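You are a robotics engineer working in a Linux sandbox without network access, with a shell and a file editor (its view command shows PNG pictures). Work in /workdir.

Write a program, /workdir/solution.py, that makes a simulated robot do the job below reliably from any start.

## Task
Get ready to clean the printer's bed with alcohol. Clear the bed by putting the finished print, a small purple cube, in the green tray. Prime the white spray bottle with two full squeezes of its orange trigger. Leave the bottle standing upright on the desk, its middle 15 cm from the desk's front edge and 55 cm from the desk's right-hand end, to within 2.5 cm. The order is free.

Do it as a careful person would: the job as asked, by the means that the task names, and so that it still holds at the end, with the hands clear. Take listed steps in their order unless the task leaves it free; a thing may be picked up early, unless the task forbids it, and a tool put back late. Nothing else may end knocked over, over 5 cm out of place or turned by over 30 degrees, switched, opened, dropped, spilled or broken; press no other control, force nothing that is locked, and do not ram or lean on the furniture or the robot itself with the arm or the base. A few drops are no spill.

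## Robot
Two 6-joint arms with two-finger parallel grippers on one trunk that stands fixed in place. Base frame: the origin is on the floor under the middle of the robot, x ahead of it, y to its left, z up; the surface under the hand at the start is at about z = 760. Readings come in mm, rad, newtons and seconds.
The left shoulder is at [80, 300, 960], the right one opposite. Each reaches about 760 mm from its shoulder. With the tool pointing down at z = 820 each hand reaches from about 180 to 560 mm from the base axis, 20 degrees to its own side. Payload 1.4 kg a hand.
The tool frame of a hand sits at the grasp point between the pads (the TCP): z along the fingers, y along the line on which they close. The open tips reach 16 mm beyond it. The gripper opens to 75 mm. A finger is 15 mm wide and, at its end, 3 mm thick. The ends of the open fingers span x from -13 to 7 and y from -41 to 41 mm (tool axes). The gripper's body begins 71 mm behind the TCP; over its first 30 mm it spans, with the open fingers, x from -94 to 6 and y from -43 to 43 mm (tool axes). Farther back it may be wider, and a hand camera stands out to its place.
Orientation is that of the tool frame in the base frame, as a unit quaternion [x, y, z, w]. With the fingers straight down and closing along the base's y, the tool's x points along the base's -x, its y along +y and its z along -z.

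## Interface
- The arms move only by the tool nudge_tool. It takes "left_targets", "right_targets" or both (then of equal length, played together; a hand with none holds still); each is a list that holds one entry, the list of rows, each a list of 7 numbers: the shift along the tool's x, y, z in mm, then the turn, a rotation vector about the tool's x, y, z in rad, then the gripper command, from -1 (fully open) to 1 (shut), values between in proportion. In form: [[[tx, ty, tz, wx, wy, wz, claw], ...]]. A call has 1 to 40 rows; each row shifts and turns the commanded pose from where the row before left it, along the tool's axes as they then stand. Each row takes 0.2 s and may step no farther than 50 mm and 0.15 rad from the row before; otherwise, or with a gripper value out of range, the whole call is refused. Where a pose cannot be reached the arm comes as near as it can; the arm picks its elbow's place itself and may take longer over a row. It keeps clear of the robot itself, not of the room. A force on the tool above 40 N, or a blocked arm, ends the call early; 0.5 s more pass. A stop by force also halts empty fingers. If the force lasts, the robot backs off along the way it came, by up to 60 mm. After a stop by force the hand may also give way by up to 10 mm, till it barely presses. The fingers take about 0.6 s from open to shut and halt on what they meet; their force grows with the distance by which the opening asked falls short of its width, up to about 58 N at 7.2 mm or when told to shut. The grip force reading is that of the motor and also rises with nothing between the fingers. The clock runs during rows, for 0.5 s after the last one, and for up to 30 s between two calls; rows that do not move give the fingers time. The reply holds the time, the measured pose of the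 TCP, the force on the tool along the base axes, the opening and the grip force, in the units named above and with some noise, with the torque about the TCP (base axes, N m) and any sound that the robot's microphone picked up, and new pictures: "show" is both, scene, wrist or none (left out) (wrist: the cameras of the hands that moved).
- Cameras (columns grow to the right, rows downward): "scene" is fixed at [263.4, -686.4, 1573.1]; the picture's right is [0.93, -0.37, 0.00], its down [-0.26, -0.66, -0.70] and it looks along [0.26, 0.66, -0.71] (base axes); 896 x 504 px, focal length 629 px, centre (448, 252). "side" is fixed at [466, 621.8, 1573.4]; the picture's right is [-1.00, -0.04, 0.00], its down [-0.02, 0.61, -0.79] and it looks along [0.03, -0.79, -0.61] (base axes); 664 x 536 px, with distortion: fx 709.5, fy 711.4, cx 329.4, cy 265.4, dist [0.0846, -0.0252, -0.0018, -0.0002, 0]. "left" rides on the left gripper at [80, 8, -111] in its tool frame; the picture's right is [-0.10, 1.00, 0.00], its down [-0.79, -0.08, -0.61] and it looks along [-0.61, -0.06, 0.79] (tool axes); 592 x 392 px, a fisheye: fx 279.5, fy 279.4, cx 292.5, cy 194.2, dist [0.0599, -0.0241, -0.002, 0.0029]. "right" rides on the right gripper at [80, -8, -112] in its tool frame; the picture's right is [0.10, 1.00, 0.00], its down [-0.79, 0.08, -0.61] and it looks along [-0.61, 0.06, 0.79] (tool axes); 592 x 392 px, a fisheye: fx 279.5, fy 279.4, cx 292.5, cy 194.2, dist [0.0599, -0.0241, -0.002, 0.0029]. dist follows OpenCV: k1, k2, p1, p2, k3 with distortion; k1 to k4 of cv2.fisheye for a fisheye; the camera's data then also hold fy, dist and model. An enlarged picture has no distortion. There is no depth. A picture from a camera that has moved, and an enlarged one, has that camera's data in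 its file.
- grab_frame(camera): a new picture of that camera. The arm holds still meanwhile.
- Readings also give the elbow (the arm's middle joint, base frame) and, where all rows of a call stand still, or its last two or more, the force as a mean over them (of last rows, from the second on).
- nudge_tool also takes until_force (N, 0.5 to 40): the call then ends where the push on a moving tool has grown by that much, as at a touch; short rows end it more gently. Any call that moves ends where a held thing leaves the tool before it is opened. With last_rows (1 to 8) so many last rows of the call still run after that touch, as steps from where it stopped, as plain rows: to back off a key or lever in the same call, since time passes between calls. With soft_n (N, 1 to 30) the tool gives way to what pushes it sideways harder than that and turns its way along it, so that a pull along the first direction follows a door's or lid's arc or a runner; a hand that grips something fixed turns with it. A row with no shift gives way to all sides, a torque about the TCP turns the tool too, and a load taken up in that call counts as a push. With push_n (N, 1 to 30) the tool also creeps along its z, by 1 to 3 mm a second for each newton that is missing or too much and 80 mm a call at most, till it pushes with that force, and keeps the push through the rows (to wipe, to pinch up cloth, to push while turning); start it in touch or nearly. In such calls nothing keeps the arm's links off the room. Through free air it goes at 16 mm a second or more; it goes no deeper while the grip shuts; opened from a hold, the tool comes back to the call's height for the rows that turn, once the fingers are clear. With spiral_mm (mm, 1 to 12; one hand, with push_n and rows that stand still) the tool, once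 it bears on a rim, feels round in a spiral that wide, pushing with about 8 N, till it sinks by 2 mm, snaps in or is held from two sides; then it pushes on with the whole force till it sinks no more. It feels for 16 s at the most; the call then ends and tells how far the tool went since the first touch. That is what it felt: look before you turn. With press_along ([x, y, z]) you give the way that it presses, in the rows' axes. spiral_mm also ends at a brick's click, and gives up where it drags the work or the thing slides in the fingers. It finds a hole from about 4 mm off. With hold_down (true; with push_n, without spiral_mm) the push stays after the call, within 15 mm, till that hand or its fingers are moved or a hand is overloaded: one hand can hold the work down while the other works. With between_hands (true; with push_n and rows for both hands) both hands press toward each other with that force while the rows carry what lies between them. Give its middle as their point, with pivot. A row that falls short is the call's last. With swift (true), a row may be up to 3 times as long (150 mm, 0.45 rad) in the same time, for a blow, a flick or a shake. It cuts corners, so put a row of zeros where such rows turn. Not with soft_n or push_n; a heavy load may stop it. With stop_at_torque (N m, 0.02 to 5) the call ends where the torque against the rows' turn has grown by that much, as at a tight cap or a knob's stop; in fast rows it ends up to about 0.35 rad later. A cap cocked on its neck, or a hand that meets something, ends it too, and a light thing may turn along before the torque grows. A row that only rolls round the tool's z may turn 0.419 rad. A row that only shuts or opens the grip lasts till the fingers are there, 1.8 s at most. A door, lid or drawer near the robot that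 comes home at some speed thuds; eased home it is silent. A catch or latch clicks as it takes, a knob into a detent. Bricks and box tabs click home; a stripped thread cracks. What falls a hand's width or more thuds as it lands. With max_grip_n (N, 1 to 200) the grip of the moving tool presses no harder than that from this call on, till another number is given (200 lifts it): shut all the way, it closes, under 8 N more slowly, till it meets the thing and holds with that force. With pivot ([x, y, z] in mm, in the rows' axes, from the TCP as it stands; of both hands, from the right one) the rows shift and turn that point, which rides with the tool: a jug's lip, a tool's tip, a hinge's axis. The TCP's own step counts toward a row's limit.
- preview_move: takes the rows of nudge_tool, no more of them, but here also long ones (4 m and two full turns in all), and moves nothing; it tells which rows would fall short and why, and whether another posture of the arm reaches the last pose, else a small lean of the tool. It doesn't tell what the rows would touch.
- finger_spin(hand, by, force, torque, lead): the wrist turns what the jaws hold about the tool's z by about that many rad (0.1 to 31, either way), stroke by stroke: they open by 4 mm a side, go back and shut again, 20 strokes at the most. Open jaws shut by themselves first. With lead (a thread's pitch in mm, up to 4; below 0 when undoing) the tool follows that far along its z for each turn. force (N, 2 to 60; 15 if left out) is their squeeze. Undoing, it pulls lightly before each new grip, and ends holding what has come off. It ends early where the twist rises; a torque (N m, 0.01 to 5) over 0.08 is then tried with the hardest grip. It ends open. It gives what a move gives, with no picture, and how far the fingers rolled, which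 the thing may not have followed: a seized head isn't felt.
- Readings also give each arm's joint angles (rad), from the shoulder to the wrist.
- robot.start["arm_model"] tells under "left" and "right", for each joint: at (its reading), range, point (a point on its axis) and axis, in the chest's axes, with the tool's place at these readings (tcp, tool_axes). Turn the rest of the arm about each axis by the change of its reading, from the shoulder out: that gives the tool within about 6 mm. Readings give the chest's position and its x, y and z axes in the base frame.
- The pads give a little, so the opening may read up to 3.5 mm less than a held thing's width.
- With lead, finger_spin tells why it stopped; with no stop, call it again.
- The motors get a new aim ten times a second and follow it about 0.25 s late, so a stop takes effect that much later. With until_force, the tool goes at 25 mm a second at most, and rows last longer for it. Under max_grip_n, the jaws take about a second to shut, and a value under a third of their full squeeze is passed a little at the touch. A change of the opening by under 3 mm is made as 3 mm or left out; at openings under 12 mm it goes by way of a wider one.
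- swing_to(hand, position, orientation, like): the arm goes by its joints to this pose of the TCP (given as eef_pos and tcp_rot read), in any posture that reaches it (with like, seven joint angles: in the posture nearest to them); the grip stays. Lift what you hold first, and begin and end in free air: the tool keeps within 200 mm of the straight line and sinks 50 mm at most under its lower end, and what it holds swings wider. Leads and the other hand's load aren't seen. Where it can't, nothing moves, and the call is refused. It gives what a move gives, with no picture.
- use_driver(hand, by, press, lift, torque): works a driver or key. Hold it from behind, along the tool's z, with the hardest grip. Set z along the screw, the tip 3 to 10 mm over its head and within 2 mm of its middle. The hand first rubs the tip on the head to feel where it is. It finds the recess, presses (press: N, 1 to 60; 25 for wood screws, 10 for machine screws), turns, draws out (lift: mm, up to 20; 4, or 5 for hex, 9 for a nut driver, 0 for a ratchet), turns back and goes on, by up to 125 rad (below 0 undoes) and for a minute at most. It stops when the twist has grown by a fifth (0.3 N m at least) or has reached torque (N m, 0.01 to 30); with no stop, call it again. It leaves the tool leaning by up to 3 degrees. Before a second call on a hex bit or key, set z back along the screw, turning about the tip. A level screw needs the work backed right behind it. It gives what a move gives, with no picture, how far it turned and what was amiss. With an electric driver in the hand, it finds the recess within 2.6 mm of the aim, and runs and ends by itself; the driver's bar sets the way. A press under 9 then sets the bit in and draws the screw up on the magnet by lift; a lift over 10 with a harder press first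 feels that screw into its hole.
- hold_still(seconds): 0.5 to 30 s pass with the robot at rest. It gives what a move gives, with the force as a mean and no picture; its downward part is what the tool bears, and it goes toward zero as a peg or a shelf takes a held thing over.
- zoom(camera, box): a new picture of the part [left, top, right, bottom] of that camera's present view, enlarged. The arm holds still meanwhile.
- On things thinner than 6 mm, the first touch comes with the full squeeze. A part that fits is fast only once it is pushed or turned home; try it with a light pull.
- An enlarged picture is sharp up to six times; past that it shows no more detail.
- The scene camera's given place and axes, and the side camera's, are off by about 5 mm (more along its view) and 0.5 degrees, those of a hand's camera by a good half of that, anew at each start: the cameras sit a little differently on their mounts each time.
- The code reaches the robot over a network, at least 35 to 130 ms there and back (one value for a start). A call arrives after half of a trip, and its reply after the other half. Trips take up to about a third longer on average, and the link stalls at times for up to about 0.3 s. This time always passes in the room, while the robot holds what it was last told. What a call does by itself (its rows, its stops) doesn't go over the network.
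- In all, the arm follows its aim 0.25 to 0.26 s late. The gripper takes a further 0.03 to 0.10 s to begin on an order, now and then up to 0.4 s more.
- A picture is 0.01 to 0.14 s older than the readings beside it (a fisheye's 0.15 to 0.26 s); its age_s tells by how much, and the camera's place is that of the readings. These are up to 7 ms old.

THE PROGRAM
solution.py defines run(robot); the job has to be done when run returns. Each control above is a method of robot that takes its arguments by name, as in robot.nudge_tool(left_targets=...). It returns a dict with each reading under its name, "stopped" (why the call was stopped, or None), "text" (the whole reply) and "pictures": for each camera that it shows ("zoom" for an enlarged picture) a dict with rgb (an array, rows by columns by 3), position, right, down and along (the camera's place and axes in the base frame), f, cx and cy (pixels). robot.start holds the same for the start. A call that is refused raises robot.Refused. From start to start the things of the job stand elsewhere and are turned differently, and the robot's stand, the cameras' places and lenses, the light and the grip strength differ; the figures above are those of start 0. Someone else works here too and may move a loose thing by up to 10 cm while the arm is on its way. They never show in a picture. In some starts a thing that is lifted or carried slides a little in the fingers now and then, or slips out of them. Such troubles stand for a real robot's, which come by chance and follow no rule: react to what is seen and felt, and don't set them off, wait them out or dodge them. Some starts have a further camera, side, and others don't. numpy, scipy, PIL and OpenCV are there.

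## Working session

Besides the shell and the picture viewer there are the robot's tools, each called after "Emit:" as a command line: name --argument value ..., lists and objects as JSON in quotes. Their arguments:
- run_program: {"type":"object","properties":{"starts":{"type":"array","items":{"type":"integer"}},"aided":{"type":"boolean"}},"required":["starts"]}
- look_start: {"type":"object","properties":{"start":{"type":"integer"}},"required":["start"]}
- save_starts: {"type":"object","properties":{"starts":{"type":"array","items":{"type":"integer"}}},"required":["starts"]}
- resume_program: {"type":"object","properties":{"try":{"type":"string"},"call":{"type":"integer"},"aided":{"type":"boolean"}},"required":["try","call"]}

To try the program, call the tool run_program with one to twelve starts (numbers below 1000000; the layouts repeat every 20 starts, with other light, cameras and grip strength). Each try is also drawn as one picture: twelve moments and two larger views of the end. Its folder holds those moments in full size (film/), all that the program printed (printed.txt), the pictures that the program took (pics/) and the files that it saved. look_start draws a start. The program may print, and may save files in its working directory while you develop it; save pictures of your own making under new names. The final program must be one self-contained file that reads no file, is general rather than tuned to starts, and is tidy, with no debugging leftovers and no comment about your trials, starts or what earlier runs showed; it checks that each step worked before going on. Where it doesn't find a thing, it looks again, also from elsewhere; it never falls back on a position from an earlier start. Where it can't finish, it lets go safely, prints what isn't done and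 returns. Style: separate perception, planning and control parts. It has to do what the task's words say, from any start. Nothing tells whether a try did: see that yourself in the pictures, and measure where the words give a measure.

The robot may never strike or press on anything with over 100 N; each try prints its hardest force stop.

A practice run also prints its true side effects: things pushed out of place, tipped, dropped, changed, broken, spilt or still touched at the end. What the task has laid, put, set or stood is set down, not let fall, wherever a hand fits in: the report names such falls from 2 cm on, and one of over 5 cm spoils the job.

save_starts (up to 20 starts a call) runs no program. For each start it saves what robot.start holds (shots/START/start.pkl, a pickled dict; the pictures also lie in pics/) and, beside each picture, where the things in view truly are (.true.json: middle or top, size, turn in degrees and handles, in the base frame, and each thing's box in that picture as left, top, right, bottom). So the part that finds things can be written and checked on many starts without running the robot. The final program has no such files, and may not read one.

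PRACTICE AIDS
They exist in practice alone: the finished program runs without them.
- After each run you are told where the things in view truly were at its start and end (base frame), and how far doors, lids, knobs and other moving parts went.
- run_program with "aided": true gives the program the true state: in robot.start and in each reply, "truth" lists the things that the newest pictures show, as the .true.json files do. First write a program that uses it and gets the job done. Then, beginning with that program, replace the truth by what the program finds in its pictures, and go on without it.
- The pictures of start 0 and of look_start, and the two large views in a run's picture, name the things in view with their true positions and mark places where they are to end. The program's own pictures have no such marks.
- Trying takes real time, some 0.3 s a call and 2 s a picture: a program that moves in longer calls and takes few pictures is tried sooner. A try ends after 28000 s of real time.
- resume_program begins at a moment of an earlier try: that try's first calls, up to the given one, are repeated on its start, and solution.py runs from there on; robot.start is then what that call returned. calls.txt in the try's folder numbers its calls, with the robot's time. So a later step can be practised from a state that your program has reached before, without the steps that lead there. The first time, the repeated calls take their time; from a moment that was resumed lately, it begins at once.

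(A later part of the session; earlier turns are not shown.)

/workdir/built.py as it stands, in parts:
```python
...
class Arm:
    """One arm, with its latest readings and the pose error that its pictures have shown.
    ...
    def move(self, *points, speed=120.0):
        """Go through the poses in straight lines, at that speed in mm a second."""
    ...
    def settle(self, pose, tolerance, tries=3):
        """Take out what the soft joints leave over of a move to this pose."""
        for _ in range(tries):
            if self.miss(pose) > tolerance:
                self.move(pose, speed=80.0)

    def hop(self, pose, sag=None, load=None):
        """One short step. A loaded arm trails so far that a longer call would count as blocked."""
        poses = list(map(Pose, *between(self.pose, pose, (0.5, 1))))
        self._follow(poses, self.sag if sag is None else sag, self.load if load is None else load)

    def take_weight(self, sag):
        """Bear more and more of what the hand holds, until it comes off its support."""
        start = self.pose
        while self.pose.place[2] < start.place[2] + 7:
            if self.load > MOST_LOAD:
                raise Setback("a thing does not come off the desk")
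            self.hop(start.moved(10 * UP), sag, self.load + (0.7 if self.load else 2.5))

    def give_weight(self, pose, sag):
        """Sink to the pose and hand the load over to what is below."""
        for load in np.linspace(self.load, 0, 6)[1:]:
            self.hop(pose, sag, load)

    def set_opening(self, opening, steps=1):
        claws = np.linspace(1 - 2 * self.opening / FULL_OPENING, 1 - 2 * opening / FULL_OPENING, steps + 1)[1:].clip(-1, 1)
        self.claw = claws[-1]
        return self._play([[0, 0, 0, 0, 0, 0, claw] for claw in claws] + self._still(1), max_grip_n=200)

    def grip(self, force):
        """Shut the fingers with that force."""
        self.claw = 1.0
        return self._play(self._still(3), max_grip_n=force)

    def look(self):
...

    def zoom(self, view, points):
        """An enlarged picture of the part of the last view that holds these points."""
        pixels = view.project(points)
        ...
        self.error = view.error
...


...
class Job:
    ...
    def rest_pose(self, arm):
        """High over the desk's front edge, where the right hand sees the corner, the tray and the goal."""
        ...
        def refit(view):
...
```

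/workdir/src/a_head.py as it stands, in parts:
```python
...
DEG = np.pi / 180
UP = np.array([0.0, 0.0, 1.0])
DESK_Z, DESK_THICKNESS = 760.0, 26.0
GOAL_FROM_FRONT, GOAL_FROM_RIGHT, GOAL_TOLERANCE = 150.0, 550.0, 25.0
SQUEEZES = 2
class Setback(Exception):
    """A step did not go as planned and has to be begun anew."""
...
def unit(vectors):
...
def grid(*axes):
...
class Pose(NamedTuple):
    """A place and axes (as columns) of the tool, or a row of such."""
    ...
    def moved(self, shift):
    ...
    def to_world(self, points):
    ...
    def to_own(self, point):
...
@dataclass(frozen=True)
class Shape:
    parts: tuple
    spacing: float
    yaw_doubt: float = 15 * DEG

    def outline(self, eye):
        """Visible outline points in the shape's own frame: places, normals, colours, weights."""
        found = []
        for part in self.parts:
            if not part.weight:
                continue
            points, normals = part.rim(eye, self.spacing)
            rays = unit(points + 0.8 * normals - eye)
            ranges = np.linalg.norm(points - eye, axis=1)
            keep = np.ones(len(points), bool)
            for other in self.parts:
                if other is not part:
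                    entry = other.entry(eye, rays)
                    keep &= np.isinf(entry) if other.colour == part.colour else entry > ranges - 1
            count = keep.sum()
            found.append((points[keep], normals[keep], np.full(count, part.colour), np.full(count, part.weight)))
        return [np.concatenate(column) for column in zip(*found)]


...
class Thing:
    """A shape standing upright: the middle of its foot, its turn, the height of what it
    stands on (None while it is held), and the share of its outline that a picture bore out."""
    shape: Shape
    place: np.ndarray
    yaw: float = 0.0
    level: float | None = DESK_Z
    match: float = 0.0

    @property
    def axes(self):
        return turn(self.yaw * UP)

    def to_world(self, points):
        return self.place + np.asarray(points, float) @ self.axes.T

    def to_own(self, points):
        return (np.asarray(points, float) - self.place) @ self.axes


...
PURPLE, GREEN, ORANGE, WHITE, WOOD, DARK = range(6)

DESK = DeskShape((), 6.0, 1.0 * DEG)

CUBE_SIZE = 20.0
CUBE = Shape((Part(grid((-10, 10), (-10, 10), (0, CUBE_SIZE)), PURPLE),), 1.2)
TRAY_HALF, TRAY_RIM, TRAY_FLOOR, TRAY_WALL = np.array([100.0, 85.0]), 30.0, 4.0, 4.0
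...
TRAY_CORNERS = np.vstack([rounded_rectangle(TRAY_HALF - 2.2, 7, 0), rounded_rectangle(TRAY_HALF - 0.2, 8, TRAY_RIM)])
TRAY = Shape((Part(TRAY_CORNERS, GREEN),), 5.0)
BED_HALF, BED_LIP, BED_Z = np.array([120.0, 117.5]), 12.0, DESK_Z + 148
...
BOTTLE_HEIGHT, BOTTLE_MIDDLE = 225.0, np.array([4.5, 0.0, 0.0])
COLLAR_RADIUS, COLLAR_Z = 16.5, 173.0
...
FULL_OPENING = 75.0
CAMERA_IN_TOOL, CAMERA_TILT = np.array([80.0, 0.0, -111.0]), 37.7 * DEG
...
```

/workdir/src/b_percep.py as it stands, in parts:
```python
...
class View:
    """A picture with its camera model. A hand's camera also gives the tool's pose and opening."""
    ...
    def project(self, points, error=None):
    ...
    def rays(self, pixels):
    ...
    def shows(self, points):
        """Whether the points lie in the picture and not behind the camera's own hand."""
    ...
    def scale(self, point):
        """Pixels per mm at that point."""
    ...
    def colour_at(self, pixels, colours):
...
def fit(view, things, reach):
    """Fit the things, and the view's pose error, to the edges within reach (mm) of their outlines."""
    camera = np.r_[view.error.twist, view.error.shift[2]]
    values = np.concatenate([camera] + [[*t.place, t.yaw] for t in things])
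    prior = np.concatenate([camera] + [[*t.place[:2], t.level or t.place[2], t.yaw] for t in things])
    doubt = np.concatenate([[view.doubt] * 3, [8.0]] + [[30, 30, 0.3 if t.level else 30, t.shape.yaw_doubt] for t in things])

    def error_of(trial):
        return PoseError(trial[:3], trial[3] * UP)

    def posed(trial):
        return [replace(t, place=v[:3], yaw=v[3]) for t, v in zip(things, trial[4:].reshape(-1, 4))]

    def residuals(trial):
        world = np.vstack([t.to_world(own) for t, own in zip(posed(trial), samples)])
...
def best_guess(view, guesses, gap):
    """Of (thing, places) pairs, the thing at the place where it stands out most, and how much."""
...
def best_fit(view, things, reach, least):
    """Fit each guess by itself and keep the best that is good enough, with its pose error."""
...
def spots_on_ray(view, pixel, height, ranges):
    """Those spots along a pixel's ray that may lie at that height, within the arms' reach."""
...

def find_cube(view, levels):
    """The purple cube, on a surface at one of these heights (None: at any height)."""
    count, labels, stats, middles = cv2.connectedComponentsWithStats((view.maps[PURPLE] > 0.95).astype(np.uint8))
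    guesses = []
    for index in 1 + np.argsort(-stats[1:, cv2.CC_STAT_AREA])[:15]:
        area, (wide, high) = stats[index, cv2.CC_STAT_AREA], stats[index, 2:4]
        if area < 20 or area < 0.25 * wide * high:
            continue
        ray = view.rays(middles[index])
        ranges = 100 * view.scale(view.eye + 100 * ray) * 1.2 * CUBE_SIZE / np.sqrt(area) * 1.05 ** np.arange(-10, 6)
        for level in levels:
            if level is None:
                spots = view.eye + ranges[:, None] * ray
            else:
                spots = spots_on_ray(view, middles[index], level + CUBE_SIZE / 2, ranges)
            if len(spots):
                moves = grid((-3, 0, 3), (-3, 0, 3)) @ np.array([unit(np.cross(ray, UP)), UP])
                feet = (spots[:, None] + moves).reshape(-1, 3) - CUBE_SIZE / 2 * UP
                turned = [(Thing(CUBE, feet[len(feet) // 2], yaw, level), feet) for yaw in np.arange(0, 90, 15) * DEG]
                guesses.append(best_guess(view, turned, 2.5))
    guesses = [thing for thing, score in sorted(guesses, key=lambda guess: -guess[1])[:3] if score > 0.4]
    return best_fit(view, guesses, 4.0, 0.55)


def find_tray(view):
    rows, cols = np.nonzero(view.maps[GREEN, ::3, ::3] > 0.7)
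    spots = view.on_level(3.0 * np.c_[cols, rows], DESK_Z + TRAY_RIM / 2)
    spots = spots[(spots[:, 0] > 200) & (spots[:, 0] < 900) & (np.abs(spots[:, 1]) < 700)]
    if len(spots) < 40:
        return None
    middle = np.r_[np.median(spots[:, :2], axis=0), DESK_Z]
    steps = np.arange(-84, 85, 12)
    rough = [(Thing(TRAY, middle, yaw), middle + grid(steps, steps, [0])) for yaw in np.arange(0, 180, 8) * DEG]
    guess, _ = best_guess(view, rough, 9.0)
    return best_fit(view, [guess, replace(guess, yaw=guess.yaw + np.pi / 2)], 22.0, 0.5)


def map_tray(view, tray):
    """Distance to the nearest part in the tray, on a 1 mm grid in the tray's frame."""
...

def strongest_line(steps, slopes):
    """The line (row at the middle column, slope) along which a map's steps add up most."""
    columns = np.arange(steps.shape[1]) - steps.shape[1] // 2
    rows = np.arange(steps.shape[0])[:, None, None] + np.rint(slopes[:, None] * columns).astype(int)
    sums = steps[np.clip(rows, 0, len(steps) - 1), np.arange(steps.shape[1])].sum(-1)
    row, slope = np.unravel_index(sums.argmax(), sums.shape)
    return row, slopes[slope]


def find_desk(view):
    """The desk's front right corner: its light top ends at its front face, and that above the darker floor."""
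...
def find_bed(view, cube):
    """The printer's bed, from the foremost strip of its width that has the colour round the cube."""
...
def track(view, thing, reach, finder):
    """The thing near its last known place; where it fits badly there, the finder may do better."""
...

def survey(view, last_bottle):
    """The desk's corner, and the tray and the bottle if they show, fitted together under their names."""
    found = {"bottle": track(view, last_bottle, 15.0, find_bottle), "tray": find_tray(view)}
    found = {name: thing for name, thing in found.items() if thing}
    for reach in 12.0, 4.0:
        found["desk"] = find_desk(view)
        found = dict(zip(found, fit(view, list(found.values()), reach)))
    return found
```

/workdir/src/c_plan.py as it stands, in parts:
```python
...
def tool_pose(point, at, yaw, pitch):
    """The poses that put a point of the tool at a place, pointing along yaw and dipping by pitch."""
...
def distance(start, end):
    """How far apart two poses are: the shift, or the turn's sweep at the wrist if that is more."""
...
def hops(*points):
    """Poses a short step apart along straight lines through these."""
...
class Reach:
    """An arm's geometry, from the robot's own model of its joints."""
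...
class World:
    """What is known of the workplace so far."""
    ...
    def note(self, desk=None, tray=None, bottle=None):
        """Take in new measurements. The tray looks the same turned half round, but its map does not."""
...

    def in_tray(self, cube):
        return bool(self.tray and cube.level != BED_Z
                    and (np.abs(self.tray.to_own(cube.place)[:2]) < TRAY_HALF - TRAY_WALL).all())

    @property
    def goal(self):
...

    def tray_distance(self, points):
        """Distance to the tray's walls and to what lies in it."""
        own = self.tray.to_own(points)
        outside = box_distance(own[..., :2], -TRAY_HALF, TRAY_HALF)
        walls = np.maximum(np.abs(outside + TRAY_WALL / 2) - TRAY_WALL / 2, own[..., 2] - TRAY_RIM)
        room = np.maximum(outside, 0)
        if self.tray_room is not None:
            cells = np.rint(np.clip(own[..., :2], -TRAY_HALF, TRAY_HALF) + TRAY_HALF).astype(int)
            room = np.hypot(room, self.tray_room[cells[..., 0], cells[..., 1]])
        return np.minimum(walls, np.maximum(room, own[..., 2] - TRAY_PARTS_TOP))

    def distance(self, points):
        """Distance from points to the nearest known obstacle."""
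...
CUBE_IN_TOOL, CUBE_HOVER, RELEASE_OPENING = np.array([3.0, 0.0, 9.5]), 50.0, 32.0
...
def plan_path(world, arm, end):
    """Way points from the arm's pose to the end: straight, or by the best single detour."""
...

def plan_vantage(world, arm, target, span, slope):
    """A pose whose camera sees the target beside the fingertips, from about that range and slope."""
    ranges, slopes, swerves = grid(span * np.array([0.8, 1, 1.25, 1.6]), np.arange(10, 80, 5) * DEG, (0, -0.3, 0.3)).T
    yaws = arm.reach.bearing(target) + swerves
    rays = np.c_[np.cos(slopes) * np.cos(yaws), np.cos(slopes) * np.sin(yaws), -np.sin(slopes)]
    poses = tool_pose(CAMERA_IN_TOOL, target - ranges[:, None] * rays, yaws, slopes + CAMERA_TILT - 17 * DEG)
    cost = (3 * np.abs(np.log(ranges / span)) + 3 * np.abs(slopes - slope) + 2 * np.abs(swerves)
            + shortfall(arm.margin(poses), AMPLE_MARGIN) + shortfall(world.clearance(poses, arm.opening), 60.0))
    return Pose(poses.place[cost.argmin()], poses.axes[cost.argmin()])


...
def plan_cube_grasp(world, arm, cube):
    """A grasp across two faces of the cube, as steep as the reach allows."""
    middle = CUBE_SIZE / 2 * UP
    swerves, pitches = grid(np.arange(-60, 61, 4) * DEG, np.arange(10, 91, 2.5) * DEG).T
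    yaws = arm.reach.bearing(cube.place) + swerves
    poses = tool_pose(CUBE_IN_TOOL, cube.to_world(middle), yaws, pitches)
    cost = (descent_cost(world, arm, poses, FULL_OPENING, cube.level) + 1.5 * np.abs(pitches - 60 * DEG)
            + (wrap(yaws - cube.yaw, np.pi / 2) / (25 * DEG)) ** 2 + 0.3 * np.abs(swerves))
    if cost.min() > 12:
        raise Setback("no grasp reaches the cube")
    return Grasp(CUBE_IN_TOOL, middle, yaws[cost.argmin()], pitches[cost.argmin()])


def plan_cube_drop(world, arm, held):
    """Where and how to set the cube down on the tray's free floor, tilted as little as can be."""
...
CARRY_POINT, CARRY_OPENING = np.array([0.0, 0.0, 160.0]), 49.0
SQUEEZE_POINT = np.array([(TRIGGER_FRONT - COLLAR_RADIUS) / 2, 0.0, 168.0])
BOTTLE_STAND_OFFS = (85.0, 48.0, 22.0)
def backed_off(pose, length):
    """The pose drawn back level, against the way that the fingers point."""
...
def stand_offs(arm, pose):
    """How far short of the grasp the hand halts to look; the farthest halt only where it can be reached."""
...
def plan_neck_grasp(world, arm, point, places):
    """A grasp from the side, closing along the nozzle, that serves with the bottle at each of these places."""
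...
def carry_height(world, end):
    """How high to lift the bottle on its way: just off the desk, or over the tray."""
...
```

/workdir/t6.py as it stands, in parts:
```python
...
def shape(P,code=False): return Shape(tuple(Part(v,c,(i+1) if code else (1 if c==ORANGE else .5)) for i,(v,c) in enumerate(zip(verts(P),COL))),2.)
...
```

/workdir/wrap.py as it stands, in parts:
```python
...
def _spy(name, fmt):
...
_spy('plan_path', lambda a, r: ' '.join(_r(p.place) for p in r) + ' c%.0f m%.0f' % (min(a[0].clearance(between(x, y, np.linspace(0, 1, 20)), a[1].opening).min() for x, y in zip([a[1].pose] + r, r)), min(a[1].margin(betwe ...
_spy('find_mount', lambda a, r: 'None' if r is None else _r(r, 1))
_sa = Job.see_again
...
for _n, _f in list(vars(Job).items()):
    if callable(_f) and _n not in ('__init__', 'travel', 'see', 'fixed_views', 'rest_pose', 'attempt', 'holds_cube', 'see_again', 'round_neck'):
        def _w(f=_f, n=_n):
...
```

```bash
cd /workdir && cat > src/e_job.py <<'E'
# =============================================================================
# The job
# =============================================================================

CUBE_GRIP, BOTTLE_GRIP, FULL_GRIP = 25.0, 40.0, 200.0
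NARROW_OPENING, SQUEEZE_OPENING = 14.0, 63.0
NEAR_GOAL = GOAL_TOLERANCE / 2
ATTEMPTS = 8


class Job:
    """The right hand moves the cube and surveys the desk; the left hand works the bottle.

    A step returns True once it has seen that its part is done, and is run again until then.
    """

    def __init__(self, robot):
        self.robot, self.world = robot, World()
        self.left, self.right = Arm(robot, "left"), Arm(robot, "right")
        self.fixed_cameras = [name for name in ("scene", "side") if name in robot.start["pictures"]]
        self.cube_grasp, self.cube_home, self.squeezes = None, None, 0

    def attempt(self, step):
        for _ in range(ATTEMPTS):
            try:
                if step():
                    return True
            except (Setback, self.robot.Refused) as setback:
                print(f"Setback: {setback}.")
        return False

    # ---- getting about and looking ----

    def travel(self, arm, pose):
        if distance(arm.pose, pose) > 12:
            arm.move(*plan_path(self.world, arm, pose))

    def raise_hands(self):
        for arm in self.left, self.right:
            rest = rest_pose(self.world, arm)
            arm.move(arm.pose.moved(min(100, rest.place[2] - arm.pose.place[2]) * UP), rest)
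        return True

    def rest(self):
        for arm in self.left, self.right:
            self.travel(arm, rest_pose(self.world, arm))
        return True

    def see(self, arm, finder):
        """Look through the hand's camera; a find also tells how the hand truly lies."""
        view = arm.look()
        thing = finder(view)
        if thing:
            arm.error = view.error
        return thing

    def see_again(self, arm, thing, name):
        """A closer look at a thing that was just measured; it must still be in its place."""
        seen = self.see(arm, lambda view: refit(view, thing))
        if not seen or np.linalg.norm(seen.place - thing.place) > 12:
            raise Setback(f"the {name} has moved as the hand came near")
        return seen

    def fixed_views(self):
        for name in self.fixed_cameras:
            yield View(self.robot.grab_frame(camera=name)["pictures"][name])

    def search(self, arm, finder, name):
        """Find a thing roughly: from here, from the fixed cameras, then from all over the desk."""
        def views():
            yield arm.look()
            yield from self.fixed_views()
            for spot in search_spots(arm):
                self.travel(arm, plan_vantage(self.world, arm, spot, 420, 55 * DEG))
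                yield arm.look()

        for view in views():
            thing = finder(view)
            if thing:
                return thing
        raise Setback(f"the {name} was not found")

    def inspect(self, arm, rough, finder, name):
        """Measure a thing from near by; where it doesn't show, search for it and look from elsewhere."""
        for steeper in np.array([0, 15, -10]) * DEG:
            rough = rough or self.search(arm, finder, name)
            target, span, slope = best_view(rough)
            self.travel(arm, plan_vantage(self.world, arm, target, span, slope + steeper))
            view = arm.look()
            thing, rough = finder(view), None
            if thing:
                arm.error = view.error
                return view, thing
        raise Setback(f"the {name} was not where it had been seen")

    def overview(self):
        """Measure the desk's corner, the tray and the bottle in one picture; gives those that it shows."""
        arm = self.right
        self.rest()
        arm.set_opening(NARROW_OPENING)
        for shift in (0, 0, 0), (-10, -60, 10), (20, 40, -30):
            self.travel(arm, rest_pose(self.world, arm).moved(shift))
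            view = arm.look()
            found = survey(view, self.world.bottle)
            if "desk" in found:
                arm.error = view.error
                self.world.note(**found)
                return found
        raise Setback("the desk's corner was not found")

    def get_bearings(self):
        self.overview()
        if not self.world.bottle:
            self.world.bottle = next(filter(None, map(find_bottle, self.fixed_views())), None)
        return True

    # ---- the cube ----

    def holds_cube(self):
        return self.right.claw > 0.9 and 0.6 * CUBE_SIZE < self.right.opening < 1.5 * CUBE_SIZE

    def inspect_tray(self):
        """Measure the tray from above; gives an enlarged view of it."""
        arm = self.right
        view, tray = self.inspect(arm, self.world.tray, find_tray, "tray")
        view = arm.zoom(view, tray.to_world(TRAY_CORNERS))
        self.world.note(tray=refit(view, tray) or tray)
        arm.error = view.error
        return view

    def inspect_cube(self):
        view, cube = self.inspect(self.right, None, find_cube, "cube")
        if cube.level == BED_Z:
            cube, self.world.bed = fit(view, [cube, find_bed(view, cube)], 12.0)
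            self.right.error = view.error
        return cube

    def pick_cube(self, rough):
        arm = self.right
        self.cube_grasp = grasp = plan_cube_grasp(self.world, arm, rough)
        self.travel(arm, grasp.pose(rough).moved(CUBE_HOVER * UP))
        cube = self.see(arm, lambda view: track(view, rough, 6.0, find_cube))
        if not cube or np.linalg.norm(cube.place - rough.place) > 30:
            raise Setback("the cube has moved as the hand came near")
        try:
            arm.move(grasp.pose(cube).moved(CUBE_HOVER / 2 * UP), speed=80.0)
            cube = self.see_again(arm, cube, "cube")
            arm.move(grasp.pose(cube), speed=50.0)
            arm.settle(grasp.pose(cube), 6.0)
            arm.grip(CUBE_GRIP)
            if not self.holds_cube():
                arm.set_opening(FULL_OPENING)
                raise Setback("the cube was missed")
            self.cube_home = arm.pose
        finally:
            arm.move(grasp.pose(cube).moved(CUBE_HOVER * UP), speed=80.0)

    def set_cube_down(self, pose):
        arm = self.right
        try:
            arm.move(pose.moved(12 * UP), speed=60.0)
            arm.move(pose, speed=40.0)
            arm.settle(pose, 8.0)
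            arm.set_opening(RELEASE_OPENING)
        finally:
            arm.move(pose.moved(CUBE_HOVER * UP), speed=80.0)

    def put_cube(self):
        arm, world = self.right, self.world
        drop, rough = plan_cube_drop(world, arm, self.cube_grasp), world.tray
        self.travel(arm, drop.pose(rough).moved(CUBE_HOVER * UP))
        if not self.holds_cube():
            raise Setback("the cube has slipped from the fingers")
        tray = self.see(arm, lambda view: track(view, rough, 20.0, find_tray))
        world.note(tray=tray)
        if not tray or distance(drop.pose(rough), drop.pose(world.tray)) > 25:
            raise Setback("the tray has moved as the hand came near")
        arm.move(drop.pose(world.tray).moved(0.7 * CUBE_HOVER * UP), speed=60.0)
        world.tray = self.see_again(arm, world.tray, "tray")
        self.set_cube_down(drop.pose(world.tray))

    def clear_bed(self):
        if self.holds_cube():
            self.inspect_tray()
        else:
            self.right.set_opening(FULL_OPENING)
            view = self.inspect_tray()
            if shows_cube_in(view, self.world.tray):
                return True
            self.world.tray_room = map_tray(view, self.world.tray)
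            self.pick_cube(self.inspect_cube())
        self.put_cube()
        return False

    def free_hand(self):
        """Put the cube back where it was taken from, if it is still held."""
        if self.holds_cube():
            self.travel(self.right, self.cube_home.moved(CUBE_HOVER * UP))
            self.set_cube_down(self.cube_home)
        return True

    # ---- the bottle ----

    @contextmanager
    def round_neck(self, point, opening, places=()):
        """Bring the left hand's open fingers round the bottle's neck, and take them away again."""
        arm, world = self.left, self.world
        arm.set_opening(opening)
        world.bottle = rough = self.inspect(arm, world.bottle, find_bottle, "bottle")[1]
        grasp = plan_neck_grasp(world, arm, point, [rough.place, *places])
        first, *others = stand_offs(arm, grasp.pose(rough))
        self.travel(arm, backed_off(grasp.pose(rough), first))
        bottle = self.see(arm, lambda view: track(view, rough, 6.0, find_bottle))
        world.note(bottle=bottle)
        if not bottle or distance(Pose(rough.place, rough.axes), Pose(bottle.place, bottle.axes)) > 40:
            raise Setback("the bottle has moved as the hand came near")
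        try:
            for back in others:
                arm.move(backed_off(grasp.pose(world.bottle), back), speed=80.0)
                world.bottle = self.see_again(arm, world.bottle, "bottle")
            arm.settle(backed_off(grasp.pose(world.bottle), others[-1]), 4.5)
            arm.move(grasp.pose(world.bottle), speed=50.0)
            arm.settle(grasp.pose(world.bottle), 4.0)
            yield grasp
        finally:
            arm.set_opening(opening, steps=3)
            arm.move(backed_off(arm.pose, BOTTLE_STAND_OFFS[1] + 10), speed=60.0)

    def squeeze(self):
        """Pull the trigger once and let it spring back. It clicks at the end of a full stroke."""
        arm = self.left
        replies = [arm.set_opening(SQUEEZE_OPENING), arm.grip(FULL_GRIP)]
        arm.set_opening(SQUEEZE_OPENING, steps=4)
        arm.set_opening(FULL_OPENING)
        if not any("click" in str(reply.get("heard")) for reply in replies):
            raise Setback("the trigger did not go all the way")
        self.squeezes += 1

    def prime_bottle(self):
        if self.squeezes < SQUEEZES:
            with self.round_neck(SQUEEZE_POINT, FULL_OPENING) as grasp:
                self.squeeze()
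                while self.squeezes < SQUEEZES:
                    self.world.bottle = self.see_again(self.left, self.world.bottle, "bottle")
                    self.left.settle(grasp.pose(self.world.bottle), 5.0, tries=1)
                    self.squeeze()
        return True

    def carry_bottle(self, surveyed):
        """Carry the bottle to the goal. The way is best known from the picture that showed both."""
        arm, world = self.left, self.world
        with self.round_neck(CARRY_POINT, CARRY_OPENING, [world.goal]):
            bottle = world.bottle
            unmoved = surveyed and np.linalg.norm(surveyed.place - bottle.place) < 35
            shift = world.way_to_goal(surveyed if unmoved else bottle)
            lift = carry_height(world, bottle.place + shift) * UP
            sag = arm.sag
            arm.grip(BOTTLE_GRIP)
            start, width = arm.pose, arm.opening
            if abs(width - 2 * COLLAR_RADIUS) > 9:
                raise Setback("the bottle was missed")
            try:
                arm.take_weight(sag)
                for pose in hops(arm.pose, start.moved(lift), start.moved(lift + shift), start.moved(8 * UP + shift)):
                    arm.hop(pose)
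                    if abs(arm.opening - width) > 7 or arm.pose.place[2] > pose.place[2] + 15:
                        raise Setback("the bottle has slipped in the fingers")
            finally:
                shift = (arm.pose.place - start.place) * [1, 1, 0]
                world.bottle = replace(bottle, place=bottle.place + shift)
                arm.give_weight(start.moved(shift), sag)

    def place_bottle(self):
        bottle = self.overview().get("bottle")
        if bottle and np.linalg.norm(self.world.way_to_goal(bottle)) < NEAR_GOAL:
            return True
        self.carry_bottle(bottle)
        return False


def run(robot):
    job = Job(robot)
    job.attempt(job.raise_hands)
    job.attempt(job.get_bearings)
    cleared = job.attempt(job.clear_bed)
    job.attempt(job.free_hand)
    job.attempt(job.rest)
    primed = job.attempt(job.prime_bottle)
    placed = job.attempt(job.place_bottle)
    cleared = cleared and job.attempt(job.clear_bed)
    job.attempt(job.free_hand)
    job.attempt(job.rest)
    parts = {"the cube is not in the tray": cleared, "the bottle is not primed": primed,
             "the bottle does not stand in its place": placed}
    undone = [part for part, done in parts.items() if not done]
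    print(f"Not done: {'; '.join(undone)}." if undone else "The job is done.")
E
python - <<'E'
p='src/c_plan.py'; s=open(p).read()
s=s.replace('''    def in_tray(self, cube):
        return bool(self.tray and cube.level != BED_Z
                    and (np.abs(self.tray.to_own(cube.place)[:2]) < TRAY_HALF - TRAY_WALL).all())

''','')
s=s.replace('''    def tray_distance(self''','''    def way_to_goal(self, bottle):
        return (self.goal - bottle.to_world(BOTTLE_MIDDLE)) * [1, 1, 0]

    def tray_distance(self''')
s=s.replace('''def plan_vantage(''','''def rest_pose(world, arm):
    """High over the desk's front edge, where the right hand sees the corner, the tray and the goal."""
    if arm.side == "left":
        return tool_pose(np.zeros(3), np.array([330.0, 270.0, 1060.0]), 0.0, 50 * DEG)
    camera = world.desk.place + [-150, 320, 340] if world.desk else arm.reach.base + [150, 110, 140]
    return tool_pose(CAMERA_IN_TOOL, camera, 0.0, 72 * DEG)


def search_spots(arm):
    """Places to look at, spread over the arm's side of the desk."""
    spots = np.array([(560, 150), (720, 200), (680, 0), (450, 80), (450, 330), (620, 400)])
    return np.c_[spots * [1, np.sign(arm.reach.base[1])], np.full(len(spots), DESK_Z + 60)]


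def best_view(thing):
    """The point to look at, and the range and slope from which the thing is measured best."""
    if thing.shape is TRAY:
        return thing.place, 400, 65 * DEG
    if thing.shape is CUBE:
        return thing.place, 260, (35 if thing.level == BED_Z else 55) * DEG
    return thing.place + 130 * UP, 330, 25 * DEG


def plan_vantage(''')
s=s.replace("1.5 * np.abs(pitches - 60 * DEG)","1.5 * np.abs(pitches - 75 * DEG)")
open(p,'w').write(s)

p='src/b_percep.py'; s=open(p).read()
a=s.index('def find_cube'); b=s.index('def find_tray')
s=s[:a]+'''def find_cube(view):
    """The purple cube, on the bed or down on the desk."""
    _, _, stats, middles = cv2.connectedComponentsWithStats((view.maps[PURPLE] > 0.95).astype(np.uint8))
    guesses = []
    for index in 1 + np.argsort(-stats[1:, cv2.CC_STAT_AREA])[:15]:
        area, (wide, high) = stats[index, cv2.CC_STAT_AREA], stats[index, 2:4]
        if area < 20 or area < 0.25 * wide * high:
            continue
        ray = view.rays(middles[index])
        ranges = 100 * view.scale(view.eye + 100 * ray) * 1.2 * CUBE_SIZE / np.sqrt(area) * 1.05 ** np.arange(-10, 6)
        for level in BED_Z, DESK_Z:
            spots = spots_on_ray(view, middles[index], level + CUBE_SIZE / 2, ranges)
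            if len(spots):
                moves = grid((-3, 0, 3), (-3, 0, 3)) @ np.array([unit(np.cross(ray, UP)), UP])
                feet = (spots[:, None] + moves).reshape(-1, 3) - CUBE_SIZE / 2 * UP
                turned = [(Thing(CUBE, feet[len(feet) // 2], yaw, level), feet) for yaw in np.arange(0, 90, 15) * DEG]
                guesses.append(best_guess(view, turned, 2.5))
    guesses = [thing for thing, score in sorted(guesses, key=lambda guess: -guess[1])[:3] if score > 0.4]
    return best_fit(view, guesses, 4.0, 0.55)


'''+s[b:]
s=s.replace('''def strongest_line(''','''def shows_cube_in(view, tray):
    """Whether the tray holds a purple patch of about the size of the cube's top."""
    xs, ys = (np.arange(TRAY_WALL - half, half - TRAY_WALL) for half in TRAY_HALF)
    spots = tray.to_world(grid(xs, ys, [TRAY_FLOOR + CUBE_SIZE]))
    purple = (view.colour_at(view.project(spots), PURPLE) > 0.95) & view.shows(spots)
    return ndimage.binary_opening(purple.reshape(len(xs), len(ys)), np.ones((5, 5))).sum() > 0.3 * CUBE_SIZE ** 2


def strongest_line(''')
a=s.index('def survey')
s=s[:a]+'''def refit(view, thing):
    """The thing close to its last place, seen from a hand that has moved little since."""
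    view.doubt = 0.7 * DEG
    return best_fit(view, [thing], 6.0, 0.5)


def survey(view, last_bottle):
    """Those of the tray, the bottle and the desk's corner that show, fitted together, under their names."""
    tray = find_tray(view)
    if tray:
        view.doubt = 1.5 * DEG
    found = {"tray": tray, "bottle": track(view, last_bottle, 15.0, find_bottle)}
    for reach in 12.0, 4.0:
        found = {name: thing for name, thing in found.items() if thing} | {"desk": find_desk(view)}
        found = dict(zip(found, fit(view, list(found.values()), reach)))
    return {name: thing for name, thing in found.items() if thing.match > 0.6}


'''
s=s.replace('''    prior = np.concatenate([camera] + [[*t.place[:2], t.level or t.place[2], t.yaw] for t in things])
    doubt = np.concatenate([[view.doubt] * 3, [8.0]] + [[30, 30, 0.3 if t.level else 30, t.shape.yaw_doubt] for t in things])
''','''    prior = np.concatenate([camera] + [[*t.place[:2], t.level, 0 if t.shape.square else t.yaw] for t in things])
    doubt = np.concatenate([[view.doubt] * 3, [8]] + [[30, 30, 0.3, (0.7 if t.shape.square else 15) * DEG] for t in things])
''')
open(p,'w').write(s)

p='src/a_head.py'; s=open(p).read()
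s=s.replace('''class Shape:
    parts: tuple
    spacing: float
    yaw_doubt: float = 15 * DEG
''','''class Shape:
    """Parts, the spacing of points along their outline, and whether they stand square to the robot."""
    parts: tuple
    spacing: float
    square: bool = False
''')
s=s.replace("6.0, 1.0 * DEG)","6.0, square=True)")
s=s.replace("stands on (None while it is held), and the share","stands on, and the share").replace("level: float | None = DESK_Z","level: float = DESK_Z")
open(p,'w').write(s)
p='wrap.py'; s=open(p).read()
s=s.replace("'round_neck')","'round_neck', 'rest', 'free_hand', 'inspect')")
s=s.replace("_spy('find_mount'","_spy('shows_cube_in', lambda a, r: str(r))\n_spy('find_mount'")
open(p,'w').write(s)
E
./mk.sh; python -c "
from dev import *
import tr
S=tr.start(0); print(Reach(S['arm_model']['right'],np.array(S['chest position'])).base)"; python t22.py 012_start4 012_start1 012_start3
```

```text
1526 solution.py
[  60. -300.  919.]
012_start4 3 E[0.2 1.4 -2.4|-1] tray(1,4,-0 y1 m0.98) bottle(4,9,0 y1 m0.85) desk(2,5,0 y0 m0.87) [3.3 3.6]
012_start4 5 E[-0.1 1.7 -2.4|2] tray(2,1,-0 y0 m0.95) bottle(3,4,0 y1 m0.83) desk(2,-1,0 y0 m0.83) [2.6 5.2]
012_start4 7 E[-0.1 1.7 -2.4|2] tray(2,1,-0 y0 m0.95) bottle(3,4,0 y1 m0.82) desk(2,-1,0 y0 m0.83) [2.4 5.2]Traceback (most recent call last):
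  File "/workdir/t22.py", line 13, in <module>
    print(run,n,es(v),*[k+ts(t,T[k]) for k,t in f.items()],(o(f['desk'],f['bottle'])-o(T['desk'],T['bottle'])).round(1) if 'bottle' in f else '')
                                                              ~^^^^^^^^
KeyError: 'desk'
```

```bash
cd /workdir && ls && wc -l src/* wrap.py && cat mk.sh && cat src/a_head.py
```

```text
__pycache__
built.py
dev.py
exp.py
lib.py
mk.sh
pics
runs
shots
show.py
solution.py
src
src_old1
start0
t1.py
t10.py
t11.py
t12.py
t13.py
t14.py
t15.py
t16.py
t17.py
t18.py
t19.py
t2.py
t20.py
t21.py
t22.py
t23.py
t3.py
t4.py
t5.py
t6.py
t7.py
t8.py
t9.py
tr.py
wrap.py
  253 src/a_head.py
  444 src/b_percep.py
  303 src/c_plan.py
  142 src/d_control.py
  296 src/e_job.py
   88 wrap.py
 1526 total
#!/bin/bash
# mk.sh [final]
cd /workdir; if [ "$1" = final ]; then cat src/[a-e]*.py > solution.py; else cat src/[a-e]*.py wrap.py > solution.py; fi; python -m py_compile solution.py && wc -l solution.py
"""Clear the printer's bed, stand the spray bottle in its place and prime it.

Lengths are in mm and angles in rad, in the robot's base frame unless stated.
The parts below are: shapes, perception, planning, control and the job itself.
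"""
from contextlib import contextmanager
from dataclasses import dataclass, field, replace
from typing import NamedTuple

import cv2
import numpy as np
from scipy import ndimage
from scipy.spatial import ConvexHull
from scipy.spatial.transform import Rotation

DEG = np.pi / 180
UP = np.array([0.0, 0.0, 1.0])

DESK_Z, DESK_THICKNESS = 760.0, 26.0
GOAL_FROM_FRONT, GOAL_FROM_RIGHT, GOAL_TOLERANCE = 150.0, 550.0, 25.0
SQUEEZES = 2


class Setback(Exception):
    """A step did not go as planned and has to be begun anew."""


# =============================================================================
# Shapes: the sizes of the things and of the hand, as convex parts
# =============================================================================

def turn(vector):
    return cv2.Rodrigues(np.asarray(vector, float))[0]


def turn_vector(matrix):
    return Rotation.from_matrix(matrix).as_rotvec()


def unit(vectors):
    return vectors / (np.linalg.norm(vectors, axis=-1, keepdims=True) + 1e-12)


def wrap(angle, period=2 * np.pi):
    return (angle + period / 2) % period - period / 2


def grid(*axes):
    return np.stack(np.meshgrid(*axes, indexing="ij"), -1).reshape(-1, len(axes)).astype(float)


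def lathe(*rings):
    """Corners of an upright body from its rings: height, middle's x, half length, half width."""
    a = np.linspace(0, 2 * np.pi, 24, endpoint=False)
    return np.vstack([np.c_[x + rx * np.cos(a), ry * np.sin(a), np.full(24, z)] for z, x, rx, ry in rings])


def plate(profile, half_width):
    """Corners of a plate from its profile in x and z."""
    return np.array([(x, side * half_width, z) for x, z in profile for side in (-1, 1)], float)


def rounded_rectangle(halves, radius, height):
    a = np.linspace(0, np.pi / 2, 4)
    arc = halves - radius + radius * np.c_[np.cos(a), np.sin(a)]
    return np.array([(*(corner * signs), height) for corner in arc for signs in grid((-1, 1), (-1, 1))])


class Pose(NamedTuple):
    """A place and axes (as columns) of the tool, or a row of such."""
    place: np.ndarray
    axes: np.ndarray

    def moved(self, shift):
        return Pose(self.place + shift, self.axes)

    def to_world(self, points):
        return self.place[..., None, :] + np.atleast_2d(points) @ np.swapaxes(self.axes, -1, -2)

    def to_own(self, point):
        return (point - self.place) @ self.axes


class Part:
    """A convex piece of one colour. Its weight says how far its outline is trusted."""

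    def __init__(self, corners, colour=None, weight=1.0):
        self.corners, self.colour, self.weight = np.asarray(corners, float), colour, weight
        self.planes = np.unique(ConvexHull(self.corners).equations.round(6), axis=0)

    def entry(self, eye, rays, pad=0.0):
        """How far each ray runs before it enters the part; infinite where it misses."""
        slope = rays @ self.planes[:, :3].T + 1e-12
        reach = (pad - self.planes[:, 3] - self.planes[:, :3] @ eye) / slope
        near = np.where(slope < 0, reach, 0).max(-1)
        far = np.where(slope > 0, reach, np.inf).min(-1)
        return np.where(near < far, near, np.inf)

    def rim(self, eye, spacing):
        """Points along the outline as seen from the eye, and their outward normals."""
        axis = unit(self.corners.mean(0) - eye)
        first = unit(np.cross(axis, [0.36, 0.48, 0.8]))
        seen = (self.corners - eye) @ np.c_[first, np.cross(axis, first), axis]
        flat = 1000 * seen[:, :2] / np.maximum(seen[:, 2:], 1.0)
        order = cv2.convexHull(flat.astype(np.float32), returnPoints=False).ravel()
        starts = self.corners[order]
        sides = np.roll(starts, -1, 0) - starts
        normals = unit(np.cross(sides, starts - eye))
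        normals *= -np.sign(normals @ axis)[:, None]
        lengths = np.linalg.norm(np.cross(sides, unit(starts + sides / 2 - eye)), axis=1)
        ends = np.cumsum(lengths)
        along = np.arange(spacing / 2, ends[-1], spacing)
        side = np.searchsorted(ends, along)
        share = 1 - (ends[side] - along) / lengths[side]
        return starts[side] + share[:, None] * sides[side], normals[side]


@dataclass(frozen=True)
class Shape:
    """Parts, the spacing of points along their outline, and whether they stand square to the robot."""
    parts: tuple
    spacing: float
    square: bool = False

    def outline(self, eye):
        """Visible outline points in the shape's own frame: places, normals, colours, weights."""
        found = []
        for part in self.parts:
            if not part.weight:
                continue
            points, normals = part.rim(eye, self.spacing)
            rays = unit(points + 0.8 * normals - eye)
            ranges = np.linalg.norm(points - eye, axis=1)
            keep = np.ones(len(points), bool)
            for other in self.parts:
                if other is not part:
                    entry = other.entry(eye, rays)
                    keep &= np.isinf(entry) if other.colour == part.colour else entry > ranges - 1
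            count = keep.sum()
            found.append((points[keep], normals[keep], np.full(count, part.colour), np.full(count, part.weight)))
        return [np.concatenate(column) for column in zip(*found)]


@dataclass(frozen=True)
class Thing:
    """A shape standing upright: the middle of its foot, its turn, the height of what it
    stands on, and the share of its outline that a picture bore out."""
    shape: Shape
    place: np.ndarray
    yaw: float = 0.0
    level: float = DESK_Z
    match: float = 0.0

    @property
    def axes(self):
        return turn(self.yaw * UP)

    def to_world(self, points):
        return self.place + np.asarray(points, float) @ self.axes.T

    def to_own(self, points):
        return (np.asarray(points, float) - self.place) @ self.axes


class DeskShape(Shape):
    """Both edges of the desk top's front face and the edge of its right-hand end, from their corner."""

    def outline(self, eye):
        front = grid([0], np.arange(20, 750, 2 * self.spacing), (0, -DESK_THICKNESS))
        end = grid(np.arange(10, 330, self.spacing), [0], [0])
        points = np.vstack([front, end])
        sides = np.repeat([[0.0, 1, 0], [-1, 0, 0]], [len(front), len(end)], axis=0)
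        return points, unit(np.cross(points - eye, sides)) * -1, np.full(len(points), WOOD), np.ones(len(points))


PURPLE, GREEN, ORANGE, WHITE, WOOD, DARK = range(6)

DESK = DeskShape((), 6.0, square=True)

CUBE_SIZE = 20.0
CUBE = Shape((Part(grid((-10, 10), (-10, 10), (0, CUBE_SIZE)), PURPLE),), 1.2)

TRAY_HALF, TRAY_RIM, TRAY_FLOOR, TRAY_WALL = np.array([100.0, 85.0]), 30.0, 4.0, 4.0
TRAY_PARTS_TOP = 40.0
TRAY_CORNERS = np.vstack([rounded_rectangle(TRAY_HALF - 2.2, 7, 0), rounded_rectangle(TRAY_HALF - 0.2, 8, TRAY_RIM)])
TRAY = Shape((Part(TRAY_CORNERS, GREEN),), 5.0)

BED_HALF, BED_LIP, BED_Z = np.array([120.0, 117.5]), 12.0, DESK_Z + 148
BED = Shape((Part(grid((-BED_HALF[0], BED_HALF[0]), (-BED_HALF[1], BED_HALF[1]), (-1, 0)), DARK),), 6.0, square=True)

# The bottle's x runs from its axis toward the nozzle.
BOTTLE_HEIGHT, BOTTLE_MIDDLE = 225.0, np.array([4.5, 0.0, 0.0])
COLLAR_RADIUS, COLLAR_Z = 16.5, 173.0
TRIGGER_PIVOT, TRIGGER_FRONT, TRIGGER_STROKE = np.array([36.5, 0.0, 203.0]), 47.0, 20 * DEG
BOTTLE_TRUNK = (
    Part(lathe((164, 0, 16.5, 16.5), (182, 0, 16.5, 16.5)), ORANGE),
    Part(lathe((182, 0, 11, 11), (195, 0, 11, 11)), ORANGE),
    Part(lathe((134, -0.5, 14, 14), (164, -0.5, 14, 14)), WHITE, 0.5),
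    Part(lathe((0, -3, 33, 23.5), (6, -3.5, 41.5, 26.5), (79.5, -2.5, 41.5, 26.5), (91, -2.5, 38, 25),
               (138, -0.5, 14, 14)), WHITE, 0.5),
)
BOTTLE_HEAD = (
    Part(plate([(45, 207), (59, 207), (59, 221), (45, 221)], 7.7), ORANGE),
    Part(plate([(-16.5, 193), (12, 195), (45, 204), (45, 223.5), (43.5, 225), (-18, 225), (-29, 219.5)], 11), WHITE, 0.5),
    Part(plate([(-39.5, 188), (-34, 182.7), (-16.5, 193), (-29, 219.5)], 11), WHITE, 0.5),
)
TRIGGER = (
    plate([(32, 201), (41.4, 201), (47, 175), (41, 175)], 6.5),
    plate([(41, 175), (47, 175), (43.4, 156), (38.7, 156)], 6.5),
)


def trigger_parts(pulled):
    swing = turn([0, pulled, 0])
    return tuple(Part(TRIGGER_PIVOT + (piece - TRIGGER_PIVOT) @ swing.T, ORANGE) for piece in TRIGGER)


BOTTLE = Shape(BOTTLE_TRUNK + BOTTLE_HEAD + trigger_parts(0.0), 2.5)

FULL_OPENING = 75.0
CAMERA_IN_TOOL, CAMERA_TILT = np.array([80.0, 0.0, -111.0]), 37.7 * DEG
# Sections of a finger in the tool's frame: z, the x of its slanted edge, its thickness.
FINGER_SECTIONS = ((16, -5.5, 3), (-12, -30, 7), (-33, -50, 16), (-45, -65, 22), (-55, -95, 27), (-72, -95, 27))
FINGER_BACK = 6.5
# A finger's inner and outer edge as its hand's camera sees them; y counts from the pad.
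FINGER_EDGES = (((-7.6, -0.1, 11.2), (-18.1, -0.1, -0.8), (-40.0, 1.5, -24.8)),
                ((7.9, 2.0, 11.2), (7.9, 6.4, -13.5), (7.9, 19.4, -44.8)))


def hand_parts(opening):
    """The fingers and the gripper's body in the tool's frame."""
    parts = [Part(grid((-97, 6), (-48, 48), (-100, -68))), Part(grid((-73, -15), (-29, 29), (-200, -100)))]
    for side in (-1, 1):
        for sections in (FINGER_SECTIONS[:3], FINGER_SECTIONS[2:]):
            parts.append(Part([(x, side * (opening / 2 + y), z) for z, edge, thick in sections
                               for x in (FINGER_BACK, edge) for y in (0, thick)]))
    return parts


def hand_spheres(opening):
    """Spheres that cover the hand, as middle and radius in the tool's frame: the fingers' and the rest."""
    depths, edges, thicknesses = np.array(FINGER_SECTIONS[::-1], float).T
    fingers = []
    for z in np.arange(14, -60, -9):
        edge, thick = np.interp(z, depths, edges), np.interp(z, depths, thicknesses)
        for x, side in grid(np.linspace(edge + thick / 2, FINGER_BACK - thick / 2, 3), (-1, 1)):
            fingers.append((x, side * (opening + thick) / 2, z, 0.6 * thick))
    body = grid((-80, -45, -11), (-31, 0, 31), [-85], [20])
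    wrist = np.vstack([grid([-44], [0], (-125, -165, -205), [32]), [-108, 0, -170, 42]])
    camera = np.vstack([grid((15, 35, 55), [0], [-116], [12]), grid([84], (-8, 8), [-121], [18])])
    return np.array(fingers), np.vstack([body, wrist, camera])
```

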